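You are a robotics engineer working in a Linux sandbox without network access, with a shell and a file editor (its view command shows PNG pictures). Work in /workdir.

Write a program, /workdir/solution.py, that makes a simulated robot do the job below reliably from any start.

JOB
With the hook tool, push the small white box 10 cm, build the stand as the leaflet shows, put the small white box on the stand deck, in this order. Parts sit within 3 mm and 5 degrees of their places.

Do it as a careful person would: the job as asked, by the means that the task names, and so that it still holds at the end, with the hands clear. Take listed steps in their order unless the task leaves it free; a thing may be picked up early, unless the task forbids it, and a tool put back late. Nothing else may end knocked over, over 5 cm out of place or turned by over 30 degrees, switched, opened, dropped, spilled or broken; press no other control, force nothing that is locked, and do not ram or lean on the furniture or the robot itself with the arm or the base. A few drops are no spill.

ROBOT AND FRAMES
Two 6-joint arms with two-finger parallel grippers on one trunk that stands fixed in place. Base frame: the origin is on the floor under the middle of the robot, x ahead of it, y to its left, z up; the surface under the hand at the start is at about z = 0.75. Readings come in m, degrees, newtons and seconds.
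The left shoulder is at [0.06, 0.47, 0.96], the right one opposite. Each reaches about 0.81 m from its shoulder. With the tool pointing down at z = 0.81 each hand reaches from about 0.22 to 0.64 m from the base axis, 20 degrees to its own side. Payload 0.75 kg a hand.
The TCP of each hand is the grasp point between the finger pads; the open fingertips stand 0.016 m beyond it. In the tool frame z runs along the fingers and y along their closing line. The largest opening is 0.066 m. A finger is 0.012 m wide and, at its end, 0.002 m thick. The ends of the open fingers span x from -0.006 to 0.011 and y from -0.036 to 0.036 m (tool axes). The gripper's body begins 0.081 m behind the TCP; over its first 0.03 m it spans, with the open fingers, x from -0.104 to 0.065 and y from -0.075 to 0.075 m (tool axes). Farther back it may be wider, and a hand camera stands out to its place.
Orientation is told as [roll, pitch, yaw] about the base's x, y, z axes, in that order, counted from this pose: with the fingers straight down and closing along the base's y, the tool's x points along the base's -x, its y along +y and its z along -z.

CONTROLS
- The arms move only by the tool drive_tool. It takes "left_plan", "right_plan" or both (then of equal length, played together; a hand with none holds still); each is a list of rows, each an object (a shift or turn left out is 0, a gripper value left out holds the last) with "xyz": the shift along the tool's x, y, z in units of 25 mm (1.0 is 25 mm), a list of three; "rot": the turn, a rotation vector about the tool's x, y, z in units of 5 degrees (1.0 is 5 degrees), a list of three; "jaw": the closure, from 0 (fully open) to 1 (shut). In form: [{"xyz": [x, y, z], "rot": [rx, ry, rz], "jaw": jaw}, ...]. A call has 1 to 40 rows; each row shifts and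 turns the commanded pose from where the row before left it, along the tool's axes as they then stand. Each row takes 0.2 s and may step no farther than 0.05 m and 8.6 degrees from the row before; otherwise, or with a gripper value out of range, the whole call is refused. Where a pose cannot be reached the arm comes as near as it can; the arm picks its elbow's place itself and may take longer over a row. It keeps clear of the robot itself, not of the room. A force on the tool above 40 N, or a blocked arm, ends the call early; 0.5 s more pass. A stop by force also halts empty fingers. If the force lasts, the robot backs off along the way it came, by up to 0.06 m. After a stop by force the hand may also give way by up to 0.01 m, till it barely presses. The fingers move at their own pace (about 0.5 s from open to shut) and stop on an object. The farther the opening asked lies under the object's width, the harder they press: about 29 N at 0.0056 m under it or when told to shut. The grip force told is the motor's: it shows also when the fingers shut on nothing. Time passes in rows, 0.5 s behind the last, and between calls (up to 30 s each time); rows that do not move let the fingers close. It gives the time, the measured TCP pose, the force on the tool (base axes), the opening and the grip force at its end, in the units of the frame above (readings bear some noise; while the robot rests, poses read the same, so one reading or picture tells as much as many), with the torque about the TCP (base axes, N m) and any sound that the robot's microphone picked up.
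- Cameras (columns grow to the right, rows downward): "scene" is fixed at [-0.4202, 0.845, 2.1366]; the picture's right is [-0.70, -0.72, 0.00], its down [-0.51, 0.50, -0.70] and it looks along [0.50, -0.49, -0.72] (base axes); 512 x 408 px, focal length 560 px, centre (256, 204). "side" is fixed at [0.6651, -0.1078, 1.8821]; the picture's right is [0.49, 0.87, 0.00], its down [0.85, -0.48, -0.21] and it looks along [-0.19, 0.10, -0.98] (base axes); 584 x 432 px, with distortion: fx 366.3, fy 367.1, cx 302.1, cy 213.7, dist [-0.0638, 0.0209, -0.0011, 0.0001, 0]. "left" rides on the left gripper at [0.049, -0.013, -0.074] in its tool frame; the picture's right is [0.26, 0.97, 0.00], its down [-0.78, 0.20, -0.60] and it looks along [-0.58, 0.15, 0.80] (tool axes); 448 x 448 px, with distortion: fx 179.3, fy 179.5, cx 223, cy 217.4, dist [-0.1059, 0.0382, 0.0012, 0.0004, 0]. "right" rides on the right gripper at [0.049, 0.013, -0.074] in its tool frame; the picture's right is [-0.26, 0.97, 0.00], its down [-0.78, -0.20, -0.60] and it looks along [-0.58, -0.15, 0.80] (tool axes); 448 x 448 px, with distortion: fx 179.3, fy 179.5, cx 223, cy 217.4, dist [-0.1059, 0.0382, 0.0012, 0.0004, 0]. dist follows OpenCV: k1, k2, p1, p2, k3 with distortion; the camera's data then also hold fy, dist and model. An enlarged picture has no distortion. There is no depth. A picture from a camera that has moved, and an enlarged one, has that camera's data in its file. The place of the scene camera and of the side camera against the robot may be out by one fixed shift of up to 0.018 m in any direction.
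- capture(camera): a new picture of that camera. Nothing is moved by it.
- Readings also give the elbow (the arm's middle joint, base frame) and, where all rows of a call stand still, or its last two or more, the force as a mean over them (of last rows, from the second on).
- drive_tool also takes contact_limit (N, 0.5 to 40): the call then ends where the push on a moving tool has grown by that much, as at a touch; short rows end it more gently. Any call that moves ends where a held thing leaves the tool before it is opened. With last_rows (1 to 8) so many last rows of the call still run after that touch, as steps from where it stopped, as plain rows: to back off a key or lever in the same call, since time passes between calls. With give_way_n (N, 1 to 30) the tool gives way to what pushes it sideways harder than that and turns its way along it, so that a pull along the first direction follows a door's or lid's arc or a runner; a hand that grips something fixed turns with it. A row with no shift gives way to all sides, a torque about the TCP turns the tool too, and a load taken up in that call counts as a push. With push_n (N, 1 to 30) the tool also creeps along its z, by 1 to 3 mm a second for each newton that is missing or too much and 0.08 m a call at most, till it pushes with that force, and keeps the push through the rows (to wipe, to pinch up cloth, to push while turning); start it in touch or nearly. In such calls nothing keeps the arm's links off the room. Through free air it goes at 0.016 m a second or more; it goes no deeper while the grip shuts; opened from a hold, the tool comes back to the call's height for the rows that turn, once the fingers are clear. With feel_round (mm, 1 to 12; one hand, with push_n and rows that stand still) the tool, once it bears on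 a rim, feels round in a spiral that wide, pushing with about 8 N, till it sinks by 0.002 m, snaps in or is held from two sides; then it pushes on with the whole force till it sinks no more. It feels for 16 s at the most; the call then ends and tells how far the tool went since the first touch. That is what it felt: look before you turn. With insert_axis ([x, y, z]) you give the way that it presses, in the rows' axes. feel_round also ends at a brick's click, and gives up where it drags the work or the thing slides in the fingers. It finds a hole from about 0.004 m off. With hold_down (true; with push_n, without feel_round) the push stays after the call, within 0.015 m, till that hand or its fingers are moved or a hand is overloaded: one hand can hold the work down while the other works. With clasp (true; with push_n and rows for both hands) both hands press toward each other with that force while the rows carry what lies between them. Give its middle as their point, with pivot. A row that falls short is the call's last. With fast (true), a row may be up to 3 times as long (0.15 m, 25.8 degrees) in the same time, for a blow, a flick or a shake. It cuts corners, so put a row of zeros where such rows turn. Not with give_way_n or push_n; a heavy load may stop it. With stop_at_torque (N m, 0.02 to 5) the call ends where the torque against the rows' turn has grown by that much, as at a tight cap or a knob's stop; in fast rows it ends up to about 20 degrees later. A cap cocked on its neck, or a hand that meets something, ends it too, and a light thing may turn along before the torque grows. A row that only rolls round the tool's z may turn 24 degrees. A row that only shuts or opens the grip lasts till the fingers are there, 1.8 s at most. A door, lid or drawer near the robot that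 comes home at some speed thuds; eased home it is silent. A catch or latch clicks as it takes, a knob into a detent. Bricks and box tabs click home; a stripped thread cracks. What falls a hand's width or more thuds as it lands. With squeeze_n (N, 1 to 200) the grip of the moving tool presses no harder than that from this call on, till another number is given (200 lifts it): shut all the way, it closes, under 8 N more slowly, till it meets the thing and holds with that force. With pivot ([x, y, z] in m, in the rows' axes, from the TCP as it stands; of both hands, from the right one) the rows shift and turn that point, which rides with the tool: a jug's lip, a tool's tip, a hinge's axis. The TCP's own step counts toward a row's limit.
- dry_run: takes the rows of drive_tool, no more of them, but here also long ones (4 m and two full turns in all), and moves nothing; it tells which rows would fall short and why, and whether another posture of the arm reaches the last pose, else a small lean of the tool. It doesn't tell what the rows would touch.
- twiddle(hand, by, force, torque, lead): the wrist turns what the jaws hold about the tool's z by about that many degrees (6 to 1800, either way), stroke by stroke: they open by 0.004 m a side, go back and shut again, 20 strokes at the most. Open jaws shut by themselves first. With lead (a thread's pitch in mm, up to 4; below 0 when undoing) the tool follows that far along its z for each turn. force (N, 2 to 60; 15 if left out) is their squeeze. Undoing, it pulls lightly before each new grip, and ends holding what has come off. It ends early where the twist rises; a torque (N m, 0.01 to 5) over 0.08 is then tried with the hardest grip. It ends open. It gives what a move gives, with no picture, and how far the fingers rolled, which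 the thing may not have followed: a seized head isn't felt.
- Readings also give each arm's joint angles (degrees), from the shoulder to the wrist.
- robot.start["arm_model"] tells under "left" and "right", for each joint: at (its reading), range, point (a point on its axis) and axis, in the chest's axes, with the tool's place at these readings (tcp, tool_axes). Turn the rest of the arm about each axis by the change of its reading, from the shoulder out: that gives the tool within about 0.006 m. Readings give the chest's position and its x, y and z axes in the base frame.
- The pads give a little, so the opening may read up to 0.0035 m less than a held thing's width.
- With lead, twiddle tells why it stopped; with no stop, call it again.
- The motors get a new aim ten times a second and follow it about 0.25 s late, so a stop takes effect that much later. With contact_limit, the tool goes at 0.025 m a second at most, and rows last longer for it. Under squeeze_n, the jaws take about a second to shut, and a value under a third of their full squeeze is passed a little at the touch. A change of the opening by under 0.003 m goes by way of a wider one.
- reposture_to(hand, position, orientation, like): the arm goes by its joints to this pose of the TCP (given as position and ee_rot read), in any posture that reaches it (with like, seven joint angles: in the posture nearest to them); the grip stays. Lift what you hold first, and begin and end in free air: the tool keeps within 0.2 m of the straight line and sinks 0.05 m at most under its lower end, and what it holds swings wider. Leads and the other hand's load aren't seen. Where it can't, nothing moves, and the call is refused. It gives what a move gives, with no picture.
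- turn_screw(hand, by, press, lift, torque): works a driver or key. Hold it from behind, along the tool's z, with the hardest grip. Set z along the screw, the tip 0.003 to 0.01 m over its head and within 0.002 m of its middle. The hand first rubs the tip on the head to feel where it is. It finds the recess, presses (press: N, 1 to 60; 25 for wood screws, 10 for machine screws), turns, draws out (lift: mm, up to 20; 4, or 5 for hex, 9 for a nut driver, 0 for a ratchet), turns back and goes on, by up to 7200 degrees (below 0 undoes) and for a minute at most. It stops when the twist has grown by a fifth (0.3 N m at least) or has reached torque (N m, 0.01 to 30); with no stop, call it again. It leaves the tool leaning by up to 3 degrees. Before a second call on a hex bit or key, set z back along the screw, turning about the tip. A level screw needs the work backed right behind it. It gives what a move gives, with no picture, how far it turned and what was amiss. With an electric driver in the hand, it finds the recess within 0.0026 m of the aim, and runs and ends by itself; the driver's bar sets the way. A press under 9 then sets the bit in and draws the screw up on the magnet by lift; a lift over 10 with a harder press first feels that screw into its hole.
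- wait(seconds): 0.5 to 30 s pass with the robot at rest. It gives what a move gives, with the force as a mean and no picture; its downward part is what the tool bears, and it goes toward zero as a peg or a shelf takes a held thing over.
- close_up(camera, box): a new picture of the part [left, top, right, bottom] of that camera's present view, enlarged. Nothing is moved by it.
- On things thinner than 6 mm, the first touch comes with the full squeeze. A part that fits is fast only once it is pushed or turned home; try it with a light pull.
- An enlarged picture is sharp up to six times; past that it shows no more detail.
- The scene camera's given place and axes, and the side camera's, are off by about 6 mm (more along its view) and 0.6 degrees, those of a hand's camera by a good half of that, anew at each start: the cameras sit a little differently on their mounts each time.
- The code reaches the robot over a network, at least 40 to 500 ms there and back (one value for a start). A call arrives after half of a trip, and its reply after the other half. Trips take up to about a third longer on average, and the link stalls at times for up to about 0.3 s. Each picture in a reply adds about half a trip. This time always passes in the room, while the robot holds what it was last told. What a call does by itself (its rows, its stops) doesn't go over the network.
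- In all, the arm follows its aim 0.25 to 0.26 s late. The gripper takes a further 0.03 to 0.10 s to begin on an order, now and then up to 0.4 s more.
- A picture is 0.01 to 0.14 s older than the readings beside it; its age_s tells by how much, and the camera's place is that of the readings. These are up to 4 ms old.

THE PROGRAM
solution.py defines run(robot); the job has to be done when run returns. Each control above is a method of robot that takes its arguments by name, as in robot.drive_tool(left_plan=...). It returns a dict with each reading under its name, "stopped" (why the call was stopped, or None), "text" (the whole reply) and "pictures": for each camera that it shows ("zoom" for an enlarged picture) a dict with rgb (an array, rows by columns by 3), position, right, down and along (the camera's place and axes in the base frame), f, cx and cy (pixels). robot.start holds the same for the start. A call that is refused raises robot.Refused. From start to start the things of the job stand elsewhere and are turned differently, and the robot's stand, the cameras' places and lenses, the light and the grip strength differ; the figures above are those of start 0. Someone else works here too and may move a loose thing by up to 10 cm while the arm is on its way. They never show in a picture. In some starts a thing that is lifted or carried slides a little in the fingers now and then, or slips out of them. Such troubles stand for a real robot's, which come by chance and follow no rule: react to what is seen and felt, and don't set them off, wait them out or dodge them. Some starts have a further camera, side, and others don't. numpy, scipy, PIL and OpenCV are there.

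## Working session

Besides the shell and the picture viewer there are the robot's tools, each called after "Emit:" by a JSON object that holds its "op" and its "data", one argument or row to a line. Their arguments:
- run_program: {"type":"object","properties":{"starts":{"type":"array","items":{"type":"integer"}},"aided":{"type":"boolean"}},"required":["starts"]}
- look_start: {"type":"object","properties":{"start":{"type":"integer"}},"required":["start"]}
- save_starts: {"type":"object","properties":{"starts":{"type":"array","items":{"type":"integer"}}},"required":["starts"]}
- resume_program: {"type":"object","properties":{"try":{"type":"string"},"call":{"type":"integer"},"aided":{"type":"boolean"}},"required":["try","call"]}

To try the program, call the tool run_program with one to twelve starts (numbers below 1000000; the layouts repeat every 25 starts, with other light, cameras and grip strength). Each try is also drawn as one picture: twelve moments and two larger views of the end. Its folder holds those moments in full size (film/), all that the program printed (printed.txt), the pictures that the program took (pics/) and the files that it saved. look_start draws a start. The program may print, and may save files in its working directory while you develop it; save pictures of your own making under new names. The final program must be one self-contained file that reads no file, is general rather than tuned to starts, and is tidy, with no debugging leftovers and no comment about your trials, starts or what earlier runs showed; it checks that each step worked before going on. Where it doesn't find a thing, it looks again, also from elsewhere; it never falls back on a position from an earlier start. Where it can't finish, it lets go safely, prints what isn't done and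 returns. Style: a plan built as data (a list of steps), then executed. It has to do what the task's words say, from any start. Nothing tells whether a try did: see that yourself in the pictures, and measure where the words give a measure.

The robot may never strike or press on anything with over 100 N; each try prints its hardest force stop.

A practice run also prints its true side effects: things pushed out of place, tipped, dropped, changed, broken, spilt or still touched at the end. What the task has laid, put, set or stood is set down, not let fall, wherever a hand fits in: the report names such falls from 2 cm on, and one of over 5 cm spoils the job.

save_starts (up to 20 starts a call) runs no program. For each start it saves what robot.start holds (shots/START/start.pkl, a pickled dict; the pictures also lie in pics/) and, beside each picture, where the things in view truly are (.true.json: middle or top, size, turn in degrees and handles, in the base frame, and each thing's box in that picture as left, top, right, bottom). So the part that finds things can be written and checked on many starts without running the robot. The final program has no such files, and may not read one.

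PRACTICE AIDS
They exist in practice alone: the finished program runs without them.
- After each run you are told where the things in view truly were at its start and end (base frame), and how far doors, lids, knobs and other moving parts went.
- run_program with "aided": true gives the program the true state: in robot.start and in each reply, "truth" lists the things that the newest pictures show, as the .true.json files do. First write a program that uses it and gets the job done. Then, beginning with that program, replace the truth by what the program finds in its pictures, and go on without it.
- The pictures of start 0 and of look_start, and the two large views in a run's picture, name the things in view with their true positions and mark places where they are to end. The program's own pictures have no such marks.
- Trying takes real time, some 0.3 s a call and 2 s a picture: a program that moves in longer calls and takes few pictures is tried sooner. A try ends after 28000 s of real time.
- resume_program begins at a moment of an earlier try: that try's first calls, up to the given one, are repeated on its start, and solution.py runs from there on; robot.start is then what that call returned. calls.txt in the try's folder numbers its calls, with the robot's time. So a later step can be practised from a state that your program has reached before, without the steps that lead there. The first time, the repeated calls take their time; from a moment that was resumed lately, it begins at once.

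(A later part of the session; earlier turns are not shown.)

```bash
cd /workdir && cat src/55_things.py src/60_bench.py
```

```text
# ---------------------------------------------------------------- things and how they are gripped

RESTING = (0.01, 0.01, 0.0005, 0.003, 0.003, 0.1)
LARGE = (0.01, 0.01, 0.002, 0.015, 0.015, 0.1)
STANDING = (0.01, 0.01, 0.003, 0.04, 0.04, 0.1)
LOOSE = (0.015, 0.015, 0.015, 0.08, 0.08, 0.1)
FALLEN = (0.012, 0.012, 0.005, 0.15, 0.15, 0.12)
ROUND = 24
PAD = np.array([0.003, 0, 0.008])


@dataclass(eq=False)
class Grip:
    """The tool's pose in a thing's frame, the opening on the way there and when holding, and a sideways entry."""
    tool: np.ndarray
    opening: float
    width: float
    cost: float = 0.0
    entry: float = 0.0


def pinch(point, axes, *more):
    return Grip(pose(point - axes @ PAD, axes), *more)


def rod_grips(height, width, *others):
    """Steep grips suit a rod that stands. Flat ones, with the fingertips and also at other heights, suit one that lies."""
    steep = [pinch(height * Z, attitude(0, tilt * DEG), 0.036, width, abs(tilt - 24) / 100) for tilt in (25, 10, -10, 40)]
    return steep + [pinch(at * Z - 0.0035 * axes[:, 2], axes, 0.028, width, 0.8 + 20 * abs(at - height))
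                    for at in (height, *others) for tilt in (55, -55, 90, -90) for axes in [attitude(0, tilt * DEG)]]


def knob_grips(knobs, height, width):
    """Grips on round knobs, by which a thing can be drawn over the table."""
    return [pinch(np.r_[at, height], attitude(yaw * DEG, tilt * DEG), width + 0.024, width, tilt / 200)
            for at in knobs for yaw in range(0, 360, 20) for tilt in (10, 25, 40)]


def edge_grip(tilt, depth, cost):
    """A grip on the box, which is wider than the fingertips open but fits in farther up the fingers.

    They cross the upright edges of its front face a depth below the top; the more aslant, the less they squeeze it out.
    """
    side = np.sign(tilt)
    axes = attitude((1 - side) * 90 * DEG, tilt * DEG)
    crossing = axes @ (0.0025 + 0.0123 * side, 0, -0.004)
    return Grip(pose((BOX_SIDE / 2, 0, BOX_SIDE - depth) - crossing, axes), WIDEST, 0.058, cost, -0.024 * side)


BOX_GRIPS = [edge_grip(-30, 0.032, 0), edge_grip(-40, 0.028, 0.1), edge_grip(-20, 0.032, 0.3),
             edge_grip(25, 0.026, 0.9), edge_grip(-10, 0.032, 1.2)]
DECK_GRIPS = [pinch(HANDLE - 0.011 * Z, attitude(yaw * DEG, tilt * DEG, roll * DEG), 0.032, 0.009,
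                    abs(tilt) / 200 + abs(roll) / 40)
              for yaw in (0, 180) for tilt in (-30, -15, 0, 15, 30) for roll in (-7, 0, 7)]
HOOK_GRIPS = [pinch(0.155 * X - (0.007 - abs(roll) * 0.00023) * axes[:, 2], axes, 0.06 - abs(roll) * 0.00034, 0.038,
                    abs(roll) / 120 + abs(tilt) / 200)
              for yaw in (0, 180) for tilt in (-25, -12, 0, 12, 25) for roll in (-24, -12, 0, 12, 24)
              for axes in [attitude(yaw * DEG, tilt * DEG, roll * DEG)]]
HOOK_KNOBS = [pinch(0.05 * Y, attitude(90 * DEG, tilt * DEG), 0.064, 0.045, tilt / 200) for tilt in (18, 30, 42)]


@dataclass(eq=False)
class Thing:
    """A thing: where the search for it begins, its symmetry, how it may rest and, once seen, where it is."""
    name: str
    shape: list
    near: tuple
    fold: int
    doubt: tuple = RESTING
    grips: list = ()
    lift: float = 0.0
    squeeze: float = 200
    colour: str = None
    knobs: list = ()
    support: "Thing" = None
    local: np.ndarray = None
    home: np.ndarray = None
    facing: tuple = (1, 0, 0)
    fallen: bool = False
    picture: Picture = None

    @property
    def known(self):
        return self.local is not None and (self.support is None or self.support.known)

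    @property
    def pose(self):
        return self.local if self.support is None else self.support.pose @ self.local

    @pose.setter
    def pose(self, frame):
        self.local = frame if self.support is None else inverse(self.support.pose) @ frame

    def stands_on(self, other):
        return self.support is not None and (self.support is other or self.support.stands_on(other))

    def rest_on(self, support):
        frame, self.support = self.pose, support
        self.pose = frame

    def lose(self):
        if self.known:
            self.facing = self.pose[:3, 0]
        self.near, self.support, self.local = self.middle[:2], None, None

    @property
    def centre(self):
        points = balls_of(*self.shape)[:, :3]
        return (points.min(0) + points.max(0)) / 2

    @property
    def radius(self):
        return length(balls_of(*self.shape)[:, :3] - self.centre).max()

    @property
    def middle(self):
        return place(self.pose, self.centre) if self.known else np.r_[self.near, TABLE]

    @property
    def slant(self):
        """How far from straight above it is seen best."""
        return (42 if self.fold == ROUND else 25) * DEG

    @property
    def spins(self):
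        return [spin(2 * np.pi * index / self.fold) for index in range(self.fold)]

    @property
    def stances(self):
        """The poses in which it can rest, each with the order of its symmetry about the vertical."""
        if self.fold == ROUND:
            return [(pose(self.lift * Z), np.inf), (pose(0.011 * Z, turn(90 * DEG * Y)), 1)]
        return [(pose(self.lift * Z), self.fold)]

    def unspun(self, frame):
        """Of the poses that look like a given one, the one that is turned least from how it last stood."""
        return max((frame @ turning for turning in self.spins), key=lambda each: each[:3, 0] @ self.facing)

    def seen(self, guess, picture, bodies, **options):
        """Fit it near a guess; if it has fallen it may lean on something, and a rod that lies is tried end for end."""
        middle, doubt = place(guess, self.centre), np.maximum(self.doubt, FALLEN) if self.fallen else self.doubt
        starts = [guess] + [turned(guess, np.pi * Z, middle)] * int(self.fold == ROUND and guess[2, 2] < 0.5)
        fits = [refit(self.shape, start, doubt, picture, pose(middle), bodies, **options) for start in starts]
        for found in fits:
            found.quality *= min(1, found.shown / (0.2 if self.known else 0.4)) * self.has_colour(found.pose, picture)
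        return max(fits, key=lambda found: found.quality)

    def has_colour(self, frame, picture):
        """Whether a picture shows the colour that it would have at a pose."""
        if not self.colour:
            return True
        low = place(frame, np.outer(np.linspace(0.002, 0.012, 6), Z))
        face = low + 0.007 * unit(np.cross(frame[:3, 2], np.cross(picture.eye - low, frame[:3, 2])))
        logs = np.median(np.log(picture.colours(picture.pixels(face)) + 12), 0)
        hues = {name: logs @ hue for name, hue in HUES.items()}
        return max(hues, key=hues.get) == self.colour and hues[self.colour] > 0.12


def tipped(box):
    """Read the tag on the box's upper face. If that isn't the lid, returns the box's pose with x toward the lid."""
    cells = [(x, y, BOX_SIDE) for x, y in itertools.product(np.linspace(0.0085, -0.0085, 4), repeat=2)]
    matches = []
    for tag, turning in itertools.product(BOX_TAGS, box.spins):
        points = place(box.pose @ turning, cells)
        greys = box.picture.colours(box.picture.pixels(points)).mean(1)
        agree = (greys > (greys.min() + greys.max()) / 2) == [bit == "1" for bit in f"{tag:016b}"]
        matches.append((np.sum(agree | ~box.picture.shows(points)), tag, box.pose @ turning))
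    count, tag, frame = max(matches, key=lambda match: match[0])
    return frame if count >= 14 and tag != BOX_TAGS[0] else None


# ---------------------------------------------------------------- the bench: free ways and looks

SURE, LIKELY = 0.62, 0.5
TRUNK = [block((0.06, -0.6, 0.775), (0.186, 0.6, 0.837))] + [upright((0.06, y), 0.8, 1.0, 0.09) for y in (-0.47, 0.47)]
FIRST_JOINTS = [(0,) * 6, (1, 0, 0, 0, 0, 0), (0, 1, 1, 1, 1, 1), (1, 1, 1, 0, 0, 0), (0, 0, 0, 1, 1, 1)]
SPOTS = [np.array([x, y, TABLE]) for x in (0.27, 0.5, 0.73) for y in (-0.5, -0.25, 0, 0.25, 0.5)]


class Bench:
    """The two arms and all that is known of the things on the table."""

    def __init__(self, robot):
        self.link = Link(robot)
        self.arms = self.left, self.right = Arm(self.link, "left"), Arm(self.link, "right")
        self.base = Thing("base", BASE, (0.45, 0.04), 2, knobs=knob_grips(SOCKETS, SOCKET_TOP - 0.004, 0.021))
        self.box = Thing("box", BOX, (0.66, 0.3), 4, RESTING, BOX_GRIPS, squeeze=11)
        self.hook = Thing("hook", HOOK, (0.7, 0.28), 1, LARGE, HOOK_GRIPS, 0.021, knobs=HOOK_KNOBS)
        self.deck = Thing("deck", DECK, (0.48, -0.3), 1, LOOSE, DECK_GRIPS, 0.01,
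                          knobs=knob_grips(PINS.values(), PIN_TOP + 0.001, 0.005))
        self.legs = [Thing("leg", LEG, (0.4, 0.4), ROUND, STANDING, rod_grips(0.047, 0.0166, 0.062, 0.028), 0.005)
                     for _ in SOCKETS]
        self.posts = {colour: Thing(f"{colour} post", post_shape(colour), (0.32, -0.24), ROUND, STANDING,
                                    rod_grips(body - 0.004, 0.0148, body + 0.013), 0.002, colour=colour)
                      for colour, body in POST_BODIES.items()}
        self.trays = [Thing("tray", LEG_TRAY, (0.38, 0.38), 2), Thing("tray", TRAY, (0.38, -0.38), 2)]
        self.leaflet = Thing("leaflet", LEAFLET, (0.72, -0.24), 1, LARGE)
        self.things = [self.base, self.trays[0], *self.legs, self.box, self.hook,
                       self.leaflet, self.deck, self.trays[1], *self.posts.values()]
        self.push_origin = None

    @property
    def floor(self):
        """The height over which the hands travel; it lies higher while some thing could be anywhere."""
        return TABLE if all(thing.known for thing in self.things) else TABLE + 0.09

    @property
    def field(self):
        """Two corners of the part of the table that the job's things take up; beyond lie its edge and other gear."""
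        points = np.vstack([cover(thing.shape, thing.home)[:, :2] for thing in self.things])
        return points.min(0) - (0, 0.02), points.max(0) + (0.08, 0.05)

    def other(self, arm):
        return self.right if arm is self.left else self.left

    def holder(self, thing):
        return next((arm for arm in self.arms if arm.load is thing), None)

    def bodies(self, arm, apart=()):
        """What is in the way of an arm and of its camera."""
        other = self.other(arm)
        if other.load:
            other.load.pose = other.tool @ other.hold
        bodies = [(thing.shape, thing.pose) for thing in self.things
                  if thing.known and thing not in (arm.load, *apart) and not thing.stands_on(arm.load)]
        berth = [Balls(other.balls(other.joints) + (0, 0, 0, 0.025))] * (other not in apart)
        return bodies + [([solid], pose()) for solid in TRUNK + berth]

    def gaps(self, arm, path, apart=(), opening=None, floor=TABLE):
        """The gaps from an arm and its load to each body and to the table, at each set of joint angles."""
        balls = [arm.balls(joints, opening) for joints in path]
        if arm.load and arm.load not in apart:
            balls = [np.vstack([own, cover(arm.load.shape, arm.forward(joints) @ arm.hold)])
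                     for own, joints in zip(balls, path)]
        balls = np.array(balls)
        return np.c_[gaps_to(balls, self.bodies(arm, apart)), (balls[..., 2] - balls[..., 3]).min(1) - floor]

    def room(self, thing, frames, apart=()):
        """The gap from a thing to the nearest other thing or to the border of the field, at each of some poses."""
        bodies = [(other.shape, other.pose) for other in self.things
                  if other.known and other not in (thing, *apart) and not other.stands_on(thing)]
        balls = np.array([cover(thing.shape, frame) for frame in frames])
        gaps, (low, high) = gaps_to(balls, bodies + [(TRUNK, pose(0.01 * X))]), self.field
        return np.c_[gaps, balls[..., :2].mean(1) - low, high - balls[..., :2].max(1)].min(1)

    def route(self, arm, tool):
        """A path of the joints to a pose, as high over the things as it takes to clear them; None if there is none.

        Where the direct ones are tight, the waist or the wrist turns before or after the other joints.
        """
        ends, routes = (arm.joints, arm.backward(tool)), []
        for first, height in itertools.product(FIRST_JOINTS, (0, 0.87, 0.92, 0.97, 1.03, 1.12)):
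            up, over = (arm.raised(joints, height) for joints in ends)
            corners = np.array([ends[0], up, np.where(first, over, up), over, ends[1]])
            marks = np.r_[0, np.cumsum(length(np.diff(corners, axis=0) * (1, 1, 0.8, 0.5, 0.5, 0.5)) + 1e-9)]
            gone = marks[-1] * eased(2 + int(marks[-1] / (2.8 * DEG if arm.load else 4.2 * DEG)))
            path = np.array([np.interp(gone, marks, column) for column in corners.T]).T
            gaps = self.gaps(arm, path, floor=self.floor).min(1)
            wanted = np.minimum(0.03, min(gaps[0], gaps[-1], 0.02) - 0.003 + 0.1 * np.minimum(gone, marks[-1] - gone))
            routes.append(((gaps - wanted).min(), gaps.min(), path))
            if routes[-1][0] > 0:
                break
        _, gap, path = max(routes, key=lambda route: route[0])
        return path if gap > min(0.003, gaps[0] - 0.001) else None

    def go(self, arm, tool):
        path = self.route(arm, tool)
        if path is None:
            raise Failed(f"the {arm.side} arm has no free way")
        arm.trim = np.zeros(3)
        arm.follow(path)
        arm.anchor()

    def park(self, arm):
        """Take a hand out of the way, without tilting its load."""
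        axes = turn(-arm.joints[0] * Z) @ arm.tool[:3, :3] if arm.load else attitude(0, 10 * DEG)
        rest = pose(np.array([0.36 if arm.load else 0.27, 0.46 * arm.sign, 1.04]) + HAND * axes[:, 2] * (1, 1, 0), axes)
        if length(arm.tool[:3, 3] - rest[:3, 3]) > 0.06:
            self.go(arm, rest)

    def viewpoints(self, arm, point, reach):
        """Joint angles at which the camera faces a point from a distance, with room round the hand."""
        tools = []
        for yaw, tilt, roll in itertools.product(range(-90, 91, 30), range(-15, 61, 15), (-25, 0, 25)):
            axes = attitude(bearing(point - arm.shoulder) + yaw * DEG, tilt * DEG, roll * DEG)
            sight = arm.mount[:3, 3] + reach * unit(np.array([-0.15, 0.1 * arm.sign, 1]))
            tools.append(pose(point - axes @ sight, axes))
        views = [arm.backward(tool) for tool in tools if arm.leeway(tool) > 4 * DEG]
        gaps = self.gaps(arm, views, floor=self.floor).min(1) if views else []
        return [view for view, gap in zip(views, gaps) if gap > 0.025]

    def face(self, arm, points, reach, slant, apart, used):
        """Bring a camera to where it sees most of some points, from about a distance and a slant.

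        It shuns the directions of the eyes in used, and adds its own. Tells whether there is such a place.
        """
        middle, bodies = points.mean(0), self.bodies(arm, apart)
        points = points[::1 + len(points) // 40]
        views = []
        for farther in (0, 0.06, 0.12, 0.2, 0.3, 0.4):
            if len(views) < 25:
                views += self.viewpoints(arm, middle, reach + farther)
        if not views:
            return False
        tools = [arm.forward(view) for view in views]
        eyes = np.array([place(tool, arm.mount[:3, 3]) for tool in tools])
        costs = (abs(np.arccos(unit(eyes - middle)[:, 2]) - slant) + 2 * length(eyes - middle)
                 + 0.12 * length(views - arm.joints)
                 + sum(0.6 * (unit(eyes - middle) @ unit(eye - middle) > np.cos(25 * DEG)) for eye in used))
        blinds = finger_blinds(arm.opening)
        ranked = sorted(np.argsort(costs)[:25],
                        key=lambda k: costs[k] + 2.5 * hidden(points, eyes[k], bodies + [(blinds, tools[k])]).mean())
        for index in ranked:
            if self.route(arm, tools[index]) is not None:
                if length(views[index] - arm.joints) > 3 * DEG:
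                    self.go(arm, tools[index])
                used.append(eyes[index])
                return True
        return False

    def sight(self, arm, thing, guess=None):
        """Fit a thing in an enlarged picture from where the arm stands; tells whether it is there."""
        guess = thing.pose if guess is None else guess
        picture = arm.picture(surround(thing.shape, guess, 0.015))
        held = [(arm.load.shape, arm.tool @ arm.hold)] if arm.load else []
        found = thing.seen(guess, picture, self.bodies(arm, [thing]) + held)
        moved = length(place(found.pose, thing.centre) - place(guess, thing.centre))
        there = found.quality >= (SURE if moved > 0.003 or not thing.known else LIKELY)
        if there:
            thing.pose, thing.picture = found.pose, picture
        return there

    def looker(self, point):
        """The free arm that is nearer to a point; the other one makes way, unless it has a load."""
        arm = min(self.arms, key=lambda arm: length(point - arm.shoulder) + 0.3 * length(point - arm.tool[:3, 3])
                  + bool(arm.load))
        if not self.other(arm).load:
            self.park(self.other(arm))
        return arm

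    def view(self, thing, guess, used):
        """Go and see whether a thing is about at a pose."""
        arm = self.looker(place(guess, thing.centre))
        return (self.face(arm, cover(thing.shape, guess)[:, :3], 0.16 + thing.radius, thing.slant, [thing], used)
                and self.sight(arm, thing, guess))

    def seek(self, thing, spot, used):
        """Go and search round a spot; returns the poses at which a thing seems to be."""
        arm, span = self.looker(spot), 0.15
        ring = spot + span * np.array([heading(angle * DEG) for angle in range(0, 360, 30)])
        if not self.face(arm, np.vstack([ring, (ring + spot) / 2]), 0.3 + thing.radius / 2, thing.slant, self.things, used):
            return []
        picture = arm.picture(np.vstack([ring + (ring - spot) * 4 * thing.radius, ring + thing.radius * Z]))
        bodies, poses = self.bodies(arm, [thing]), []
        twins = [body for body in bodies if body[0] is thing.shape]
        for (middle, reach), (stance, fold) in itertools.product(self.ledges(thing, spot) + [(spot, span)], thing.stances):
            stances = [(shifted(stance, (middle[2] - TABLE) * Z), fold)]
            fits = [thing.seen(guess, picture, bodies, tries=1)
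                    for guess in guesses(thing.shape, stances, picture, middle, reach, 8)
                    if all(distance(place(guess, thing.centre), *twin) > 0.005 for twin in twins)]
            fits.sort(key=lambda found: -found.quality)
            poses += [thing.unspun(found.pose) for found in fits[:1] if found.quality > (0.42 if thing.colour else 0.55)]
        return poses

    def ledges(self, thing, spot):
        """The middles and spans of the raised surfaces near a spot on which a small thing may have fallen."""
        return [(place(each.pose, top * Z), 0.06) for each, top in ((self.deck, DECK_TOP), (self.base, BASE_TOP))
                if thing.home is not None and thing.radius < 0.06 and each.known and length(each.middle - spot) < 0.2]

    def confirm(self, thing):
        """See whether a thing is still about where it was: past a load, else from one or two sides."""
        used = []
        return thing.known and (any(self.sight(arm, thing) for arm in self.arms if arm.load)
                                or any(self.view(thing, thing.pose, used) for _ in range(2)))

    def look(self, thing):
        """Bring a thing's pose up to date: look where it was, then round there, then all over the table."""
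        if self.confirm(thing):
            return
        if thing.support:
            self.look(thing.support)
            if self.confirm(thing):
                return
        last, used = np.r_[thing.middle[:2], TABLE], []
        thing.lose()
        for arm in self.arms:
            if arm.load:
                self.park(arm)
        spots = [last] + sorted(SPOTS, key=lambda spot: length(spot - last))[:9]
        for fallen, spot in itertools.product((thing.fallen, bool(thing.grips)), spots):
            thing.fallen = fallen
            if any(self.view(thing, guess, used[-1:]) for guess in self.seek(thing, spot, used)):
                return
        raise Failed(f"the {thing.name} is nowhere to be seen")
```

```bash
cd /workdir && cat src/65_calibrate.py src/70_handle.py
```

```text
# ---------------------------------------------------------------- calibration

def adjust(bench, sightings):
    """Fit joint offsets, camera mounts and the base's place to sightings of the base; returns the misfit."""
    doubt = np.r_[0.05, 0.05, 0.2, np.tile([0.02, 0.01, 0.01] + [0.05] * 3 + [0.003] * 3 + [0.006] * 3, 2)]
    start = flat(*bench.base.pose[:2, 3], bearing(bench.base.pose[:, 0]))

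    def residuals(x):
        x = x * doubt
        bench.base.pose = start @ flat(*x[:3], z=0)
        for arm, own in zip(bench.arms, x[3:].reshape(2, 12)):
            arm.offsets, arm.mount = own[:6], arm.nominal_mount @ twist(own[6:])
        misses = [untwist(inverse(bench.base.pose) @ arm.forward(read + arm.offsets) @ arm.mount @ seen)
                  / (length(seen[:3, 3]) / 0.22) ** 2 for arm, read, seen in sightings]
        return (np.array(misses) / ([0.0003] * 3 + [0.002] * 3)).ravel(), 1.0

    x = solve(residuals, np.zeros(len(doubt)), (1e4, 1e4, 30, 8, 5))
    return np.sqrt(np.mean(residuals(x)[0] ** 2))


def sight_base(bench, arm, middle):
    """Fit the base in a new picture of an arm that may be some degrees out."""
    base = bench.base
    picture = arm.picture(middle + np.c_[SQUARE, [0] * 4] * (0.11 if base.known else 0.2))
    found = refit(BASE, base.pose, LOOSE, picture, base.pose) if base.known else Fit(None)
    if found.quality < 0.8:
        fits = [refit(BASE, guess, LOOSE, picture, guess) for guess in guesses(BASE, base.stances, picture, middle, 0.14, 3)]
        found = max(fits + [found], key=lambda found: found.quality)
    if found.quality < 0.7 or found.shown < 0.5:
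        return None
    if base.known and found.pose[:3, 0] @ base.pose[:3, 0] < 0:
        found.pose = found.pose @ spin(np.pi)
    return picture, found.pose


def calibrate(bench):
    """Show the base to both cameras from many postures, and learn how far the readings are out."""
    base, sightings = bench.base, []
    base.lose()
    for arm in bench.arms:
        arm.offsets, arm.mount = np.zeros(6), arm.nominal_mount
    spots = [base.middle] + [np.array([x, y, TABLE]) for x in (0.45, 0.3, 0.6) for y in (0.04, -0.2, 0.28)]
    for arm in (bench.right, bench.left):
        bench.park(bench.other(arm))
        visited, count = [], 0
        while count < 7:
            if len(visited) > 18:
                raise Failed(f"the {arm.side} camera doesn't find the base")
            middle = base.middle if base.known else spots[len(visited) % len(spots)]
            views = bench.viewpoints(arm, middle, 0.25 if count else 0.34)
            if count:
                view = max(views, key=lambda view: length((view - visited) * (3, 2, 2, 1, 1.5, 0.8)).min())
            else:
                view = min(views, key=lambda view: arm.forward(view)[2, 2] + 0.03 * length(view - arm.joints)
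                           + sum(length(view - other) < 0.5 for other in visited))
            bench.go(arm, arm.forward(view))
            visited.append(view)
            seen = sight_base(bench, arm, middle)
            if seen:
                picture, base.pose = seen
                sightings.append((arm, arm.joints - arm.offsets, inverse(picture.camera) @ base.pose))
                count += 1
                if adjust(bench, sightings) > 3:
                    raise Failed("the views of the base don't agree")


# ---------------------------------------------------------------- taking and putting

IN_HAND = (0.006, 0.0006, 0.006, 0.1, 0.2, 0.03)
SLIPS = ([pose(0.012 * way) for way in (Z, -Z, X, -X, Z - X / 2, 2 * Z - X)]
         + [pose(axes=turn(sign * angle * DEG * Y)) for angle in range(15, 91, 15) for sign in (1, -1)])
PECKS = 0.0012 * np.array([(0, 0, 0), (0, 0, 0), X, -X, Y, -Y, X + Y, -X - Y, X - Y, Y - X])


def approach(tool, grip):
    """The poses by which the open hand comes to a grip: above it, beside it and on it."""
    beside = tool @ pose(grip.entry * X)
    return beside @ pose(-0.045 * Z), beside, tool


def merits(bench, arm, paths, apart, opening):
    """How well an arm can pass through each of some equally long lists of poses; -inf where it can't."""
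    leeways = np.array([min(map(arm.leeway, path)) for path in paths])
    result, open_ways = np.full(len(paths), -np.inf), np.flatnonzero(leeways > 0)
    if len(open_ways):
        joints = np.array([[arm.backward(tool) for tool in paths[index]] for index in open_ways])
        gaps = bench.gaps(arm, joints.reshape(-1, 6), [*apart, bench.other(arm)], opening)
        gaps = gaps.reshape(*joints.shape[:2], -1).min(1)
        merit = (0.25 * np.log(np.minimum(leeways[open_ways] / (25 * DEG), 1)) - 40 * np.maximum(0.012 - gaps, 0).sum(1)
                 - abs(joints[:, -1]) @ (0, 0, 0, 0.1, 0, 0.04))
        result[open_ways] = np.where(gaps.min(1) > -0.001, merit, -np.inf)
    return result


def ways(bench, thing, frames, grips=None):
    """For each arm and grip that can hold a thing at one of some poses: the merit and the best tool pose."""
    found = {}
    for arm, grip in itertools.product(bench.arms, grips or thing.grips):
        tools = [frame @ turning @ grip.tool for frame in frames for turning in thing.spins]
        paths = [(shifted(tool, 0.03 * Z), *approach(tool, grip)) for tool in tools]
        merit = merits(bench, arm, paths, [thing], grip.opening) - grip.cost / 2
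        if merit.max() > -np.inf:
            found[arm, grip] = merit.max(), tools[merit.argmax()]
    return found


def ease(bench, thing, frame, other, **changes):
    """How well a thing could be gripped at a pose, with the hands empty and another thing changed."""
    supposed = copy.copy(bench)
    supposed.arms = supposed.left, supposed.right = [copy.copy(arm) for arm in bench.arms]
    supposed.left.load = supposed.right.load = None
    supposed.things = [replace(other, **changes) if each is other else each for each in bench.things]
    return max((merit for merit, _ in ways(supposed, thing, [frame]).values()), default=-np.inf)


def places(bench, thing, near, gap=0.012):
    """Poses at which a thing lies free, tilted as at the pose near; those that move it least come first."""
    middle, steps = place(near, thing.centre), [0.002 * k * abs(k) + 0.015 * k for k in range(-10, 11)]
    yaws = [0] if thing.fold == ROUND and near[2, 2] > 0.9 else np.arange(-180, 180, 12) * DEG
    moves = sorted(itertools.product(steps, steps, yaws), key=lambda move: length(move * np.r_[1, 1, thing.radius / 2]))
    for first in range(0, len(moves), 100):
        frames = [shifted(turned(near, yaw * Z, middle), (x, y, 0)) for x, y, yaw in moves[first:first + 100]]
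        yield from itertools.compress(frames, bench.room(thing, frames) > gap)


def see_hold(bench, arm):
    """See how the load sits in the fingers, where it may have slid or swivelled; tells whether that is clear."""
    thing, pad, guess, bodies = arm.load, arm.tool @ pose(PAD), arm.tool @ arm.hold, bench.bodies(arm)
    if not arm.holds:
        raise Failed(f"the {thing.name} has left the fingers")
    picture = arm.picture(surround(thing.shape, guess, 0.014))
    found = refit(thing.shape, guess, IN_HAND, picture, pad, bodies)
    for slip in SLIPS:
        if found.quality < 0.76:
            other = refit(thing.shape, pad @ slip @ inverse(pad) @ guess, IN_HAND, picture, pad, bodies, 1)
            if other.quality > found.quality + 0.08 and other.hits > 0.9 * found.hits:
                found = other
    if found.quality > 0.52:
        arm.hold = inverse(arm.tool) @ found.pose
    thing.pose = arm.tool @ arm.hold
    return found.quality > 0.52


def check_hold(bench, arm):
    before = arm.hold
    if not see_hold(bench, arm):
        raise Failed(f"it isn't clear how the {arm.load.name} is held")
    if length(turn_vector(inverse(before) @ arm.hold)) > 20 * DEG:
        raise Failed(f"the {arm.load.name} has swivelled in the fingers")


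def take(bench, arm, thing, grip, tool):
    """Shut a hand on a thing, after a last look at it from close by."""
    hold = inverse(tool) @ thing.pose
    bench.park(bench.other(arm))
    arm.open_to(WIDEST)
    bench.go(arm, approach(tool, grip)[0])
    if not bench.sight(arm, thing):
        raise Failed(f"the {thing.name} isn't seen where it was")
    _, beside, tool = approach(thing.pose @ inverse(hold), grip)
    arm.open_to(grip.opening)
    arm.glide(beside @ pose(-0.004 * Z), 0.006)
    arm.settle(beside, 0.001)
    if grip.entry:
        arm.nudge(tool)
    arm.load, arm.grip, arm.hold = thing, grip, shifted(hold, place(inverse(arm.tool), tool[:3, 3]) * (1, 0, 1))
    thing.rest_on(None)
    thing.fallen = False
    arm.shut(thing.squeeze)
    if not arm.holds:
        raise Failed(f"the fingers have missed the {thing.name}")


def lift(bench, arm):
    """Draw the load straight up out of its place."""
    arm.rise(0.03, 0.004)
    check_hold(bench, arm)


def release(arm):
    """Open the fingers and take them away from the load."""
    thing, grip = arm.load, arm.grip
    thing.pose = arm.tool @ arm.hold
    if not arm.holds:
        thing.lose()
        thing.fallen = grip not in thing.knobs
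    arm.load = None
    above, beside, _ = approach(arm.tool, grip)
    arm.open_to(grip.opening)
    if grip.entry:
        arm.glide(beside, 0.004)
    arm.glide(above, 0.006)
    arm.open_to(WIDEST)


def drag(bench, thing, shift):
    """Draw a thing over the table by its leading knob, raised a little and with a finger behind it."""
    tools, options, way = [thing.pose @ grip.tool for grip in thing.knobs], [], unit(shift)
    paths = [(*approach(tool, grip), shifted(tool, shift)) for tool, grip in zip(tools, thing.knobs)]
    for arm in bench.arms:
        reach = merits(bench, arm, paths, [thing], thing.knobs[0].opening)
        options += [(merit - grip.cost + 10 * (tool[:3, 3] - thing.middle) @ way + 1.5 * (tool[:3, 1] @ way) ** 2,
                     arm, grip, tool) for merit, grip, tool in zip(reach, thing.knobs, tools)]
    merit, arm, grip, tool = max(options, key=lambda option: option[0])
    if merit == -np.inf:
        raise Failed(f"no hand can reach the {thing.name}")
    take(bench, arm, thing, grip, tool)
    start = arm.tool
    for step, pace in ((0.004 * Z, 0.002), (shift + 0.004 * Z, 0.005), (shift, 0.002)):
        arm.glide(shifted(start, step), pace)
    release(arm)
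    bench.look(thing)


def draw_near(bench, thing):
    """Draw a thing that is out of reach toward the nearer shoulder, by a way that is free."""
    homeward = bearing(min((arm.shoulder - thing.middle for arm in bench.arms), key=length))
    shifts = np.array([way * heading(homeward + skew * DEG) for way in (0.02, 0.035, 0.05) for skew in range(-60, 61, 20)])
    room = bench.room(thing, [shifted(thing.pose, shift) for shift in shifts])
    drag(bench, thing, shifts[np.argmax(shifts @ heading(homeward) + 5 * np.minimum(room, 0.01))])


def fetch(bench, thing, goals, grips=None):
    """Take up a thing so that it can be brought to one of some poses, if need be after setting it down elsewhere.

    Where grips are given, it ends up in one of these.
    """
    for _ in range(4):
        if bench.holder(thing):
            break
        bench.look(thing)
        stop, picks, puts = None, ways(bench, thing, [thing.pose]), ways(bench, thing, goals, grips)
        if thing.knobs and not picks:
            draw_near(bench, thing)
            continue
        if not picks or not puts:
            raise Failed(f"no hand can reach the {thing.name}" + (" at its place" if picks else ""))
        if not picks.keys() & puts.keys():
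            stop, puts = stopover(bench, thing, picks, puts)
        arm, grip = max(picks.keys() & puts.keys(), key=lambda key: picks[key][0] + puts[key][0])
        take(bench, arm, thing, grip, picks[arm, grip][1])
        lift(bench, arm)
        if stop is not None:
            lay(bench, arm, best_goal(bench, arm, [stop]))
    if not bench.holder(thing):
        raise Failed(f"the {thing.name} doesn't come to lie as it should")
    return bench.holder(thing)


def stopover(bench, thing, picks, puts):
    """A free place at which a thing can pass from one of some grips to one of some others, and the ways there."""
    for stop in itertools.islice(places(bench, thing, thing.pose), 0, 4000, 7):
        there = ways(bench, thing, [stop])
        if there.keys() & picks.keys() and any(there[key][0] > -1.3 for key in there.keys() & puts.keys()):
            return stop, there
    raise Failed(f"no grip takes the {thing.name} to its place")


def carry_merits(bench, arm, frames):
    """How well an arm can bring its load to each of some poses, and let go there."""
    paths = [approach(frame @ inverse(arm.hold), arm.grip) for frame in frames]
    return merits(bench, arm, paths, [arm.load], arm.grip.opening)


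def best_goal(bench, arm, goals):
    """The one of some poses, or of their turns that look alike, to which an arm brings its load best."""
    frames = [goal @ turning for goal in goals for turning in arm.load.spins]
    merit = carry_merits(bench, arm, frames)
    if merit.max() == -np.inf:
        raise Failed(f"the {arm.load.name} can't be brought to its place as it is held")
    return frames[merit.argmax()]


def lay(bench, arm, goal):
    """Set the load down at a pose."""
    bench.park(bench.other(arm))
    bench.go(arm, shifted(goal, 0.025 * Z) @ inverse(arm.hold))
    see_hold(bench, arm)
    tool = goal @ inverse(arm.hold)
    arm.glide(shifted(tool, 0.008 * Z), 0.004)
    with contextlib.suppress(Failed):
        arm.settle(shifted(tool, 0.005 * Z), 0.001)
    arm.glide(shifted(tool, -0.002 * Z), 0.002)
    release(arm)


def carry(bench, thing, goals, grips=None):
    """Take a thing to the best of some poses, which is returned."""
    arm = fetch(bench, thing, goals, grips)
    goal = best_goal(bench, arm, goals)
    lay(bench, arm, goal)
    return goal


def set_aside(bench, arm):
    """Set the load down where it came from, or else at a free place near by, at worst tilted as it is.

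    A leg stands only in its tray.
    """
    thing, held = arm.load, pose(axes=(arm.tool @ arm.hold)[:3, :3])
    balls = cover(thing.shape, held)
    stances = [stance for stance, _ in thing.stances[thing.shape is LEG:]]
    stances.append(shifted(held, (0.002 + (balls[:, 3] - balls[:, 2]).max()) * Z))
    *spots, makeshifts = (itertools.islice(places(bench, thing, flat(*arm.tool[:2, 3]) @ stance), 0, 2000, 7)
                          for stance in stances)
    for frame in itertools.chain([thing.home] * (thing.fold == ROUND), *zip(*spots), makeshifts):
        if carry_merits(bench, arm, [frame @ turning for turning in thing.spins]).max() > -np.inf:
            return lay(bench, arm, best_goal(bench, arm, [frame]))
    raise Failed(f"there is no room for the {thing.name}")


def watch(bench, arm, thing):
    """See whether a thing is still about where it was; where the load hides it, the other hand goes to look."""
    seen = bench.confirm(thing)
    bench.park(bench.other(arm))
    return seen


def bring(bench, arm, target, plan):
    """Carry the load over a target, and see that this hasn't been moved meanwhile.

    plan gives the poses that the load is to take there; they are returned in the target's frame.
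    """
    for wary in (True, True, False):
        known, frames = target.pose, plan()
        tool = frames[0] @ inverse(arm.hold)
        bench.park(bench.other(arm))
        bench.go(arm, arm.forward(arm.raised(arm.backward(tool), tool[2, 3] + 0.08)))
        check_hold(bench, arm)
        if not wary or watch(bench, arm, target) and length((target.pose - known)[:3, 3]) < 0.008:
            return [inverse(known) @ frame for frame in frames]
        bench.park(arm)
        bench.look(target)


def sits(thing, home, play):
    """Whether a thing was last seen at a home on its support: 3 mm up or down and a play sideways at most."""
    balls = cover(thing.shape, thing.local)
    misses = min((balls - cover(thing.shape, home @ turning) for turning in thing.spins), key=np.linalg.norm)
    return abs(misses[:, 2]).max() < 0.003 and length(misses[:, :2]).max() < play


def check_seat(bench, arm, thing, support, home):
    """See that a thing that was just let go sits at a home on a support; in doubt, look again from farther off."""
    thing.rest_on(support)
    bench.sight(arm, support)
    if bench.sight(arm, thing) and sits(thing, home, 0.005):
        return
    thing.local = home
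    for each in (support, thing):
        bench.look(each)
    thing.rest_on(support)
    if not sits(thing, home, 0.007):
        thing.rest_on(None)
        raise Failed(f"the {thing.name} doesn't sit at its place")


def seat(bench, thing, support, homes, depth, forces=()):
    """Put a part on at one of its homes on a support, where it sinks by a depth; press it with forces till it clicks."""
    arm = fetch(bench, thing, [support.pose @ home for home in homes])
    home, = bring(bench, arm, support, lambda: [best_goal(bench, arm, [support.pose @ home for home in homes])])

    def tool(above, offset=0.0):
        return shifted(support.pose @ home, above * Z + offset) @ inverse(arm.hold)

    def height():
        return (arm.tool - tool(0))[2, 3]

    def peck(offset):
        """Try to put the part on at an offset; tells whether it went home."""
        arm.settle(tool(depth + 0.002, offset), 0.0006, place(arm.hold, feet))
        arm.glide(tool(depth - 0.006, offset), 0.002)
        if height() > depth - 0.003:
            return False
        arm.glide(tool(0, offset), 0.002)
        for force in forces:
            if not link.clicked and -0.004 < height() < (0.008 if force <= 4 else 0.003):
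                arm.press(tool(0, offset), force, foot())
        return link.clicked if forces else height() < 0.003

    def foot():
        return (support.pose @ home)[:3, 3]

    link, feet = bench.link, np.c_[SOCKETS, [0] * 4] * (thing.fold != ROUND)
    link.clicked = False
    arm.glide(tool(depth + 0.025))
    for offset in PECKS:
        arm.glide(tool(depth + 0.008), 0.005)
        arm.nudge(tool(depth + 0.006))
        if not watch(bench, arm, support):
            raise Failed(f"the {support.name} isn't seen where it was")
        check_hold(bench, arm)
        if peck(offset):
            break
    else:
        raise Failed(f"the {thing.name} doesn't go on")
    arm.press(shifted(arm.tool, -0.001 * Z), 2, foot())
    release(arm)
    if forces and not link.clicked:
        raise Failed(f"the {thing.name} has come loose again")
    check_seat(bench, arm, thing, support, home)
```

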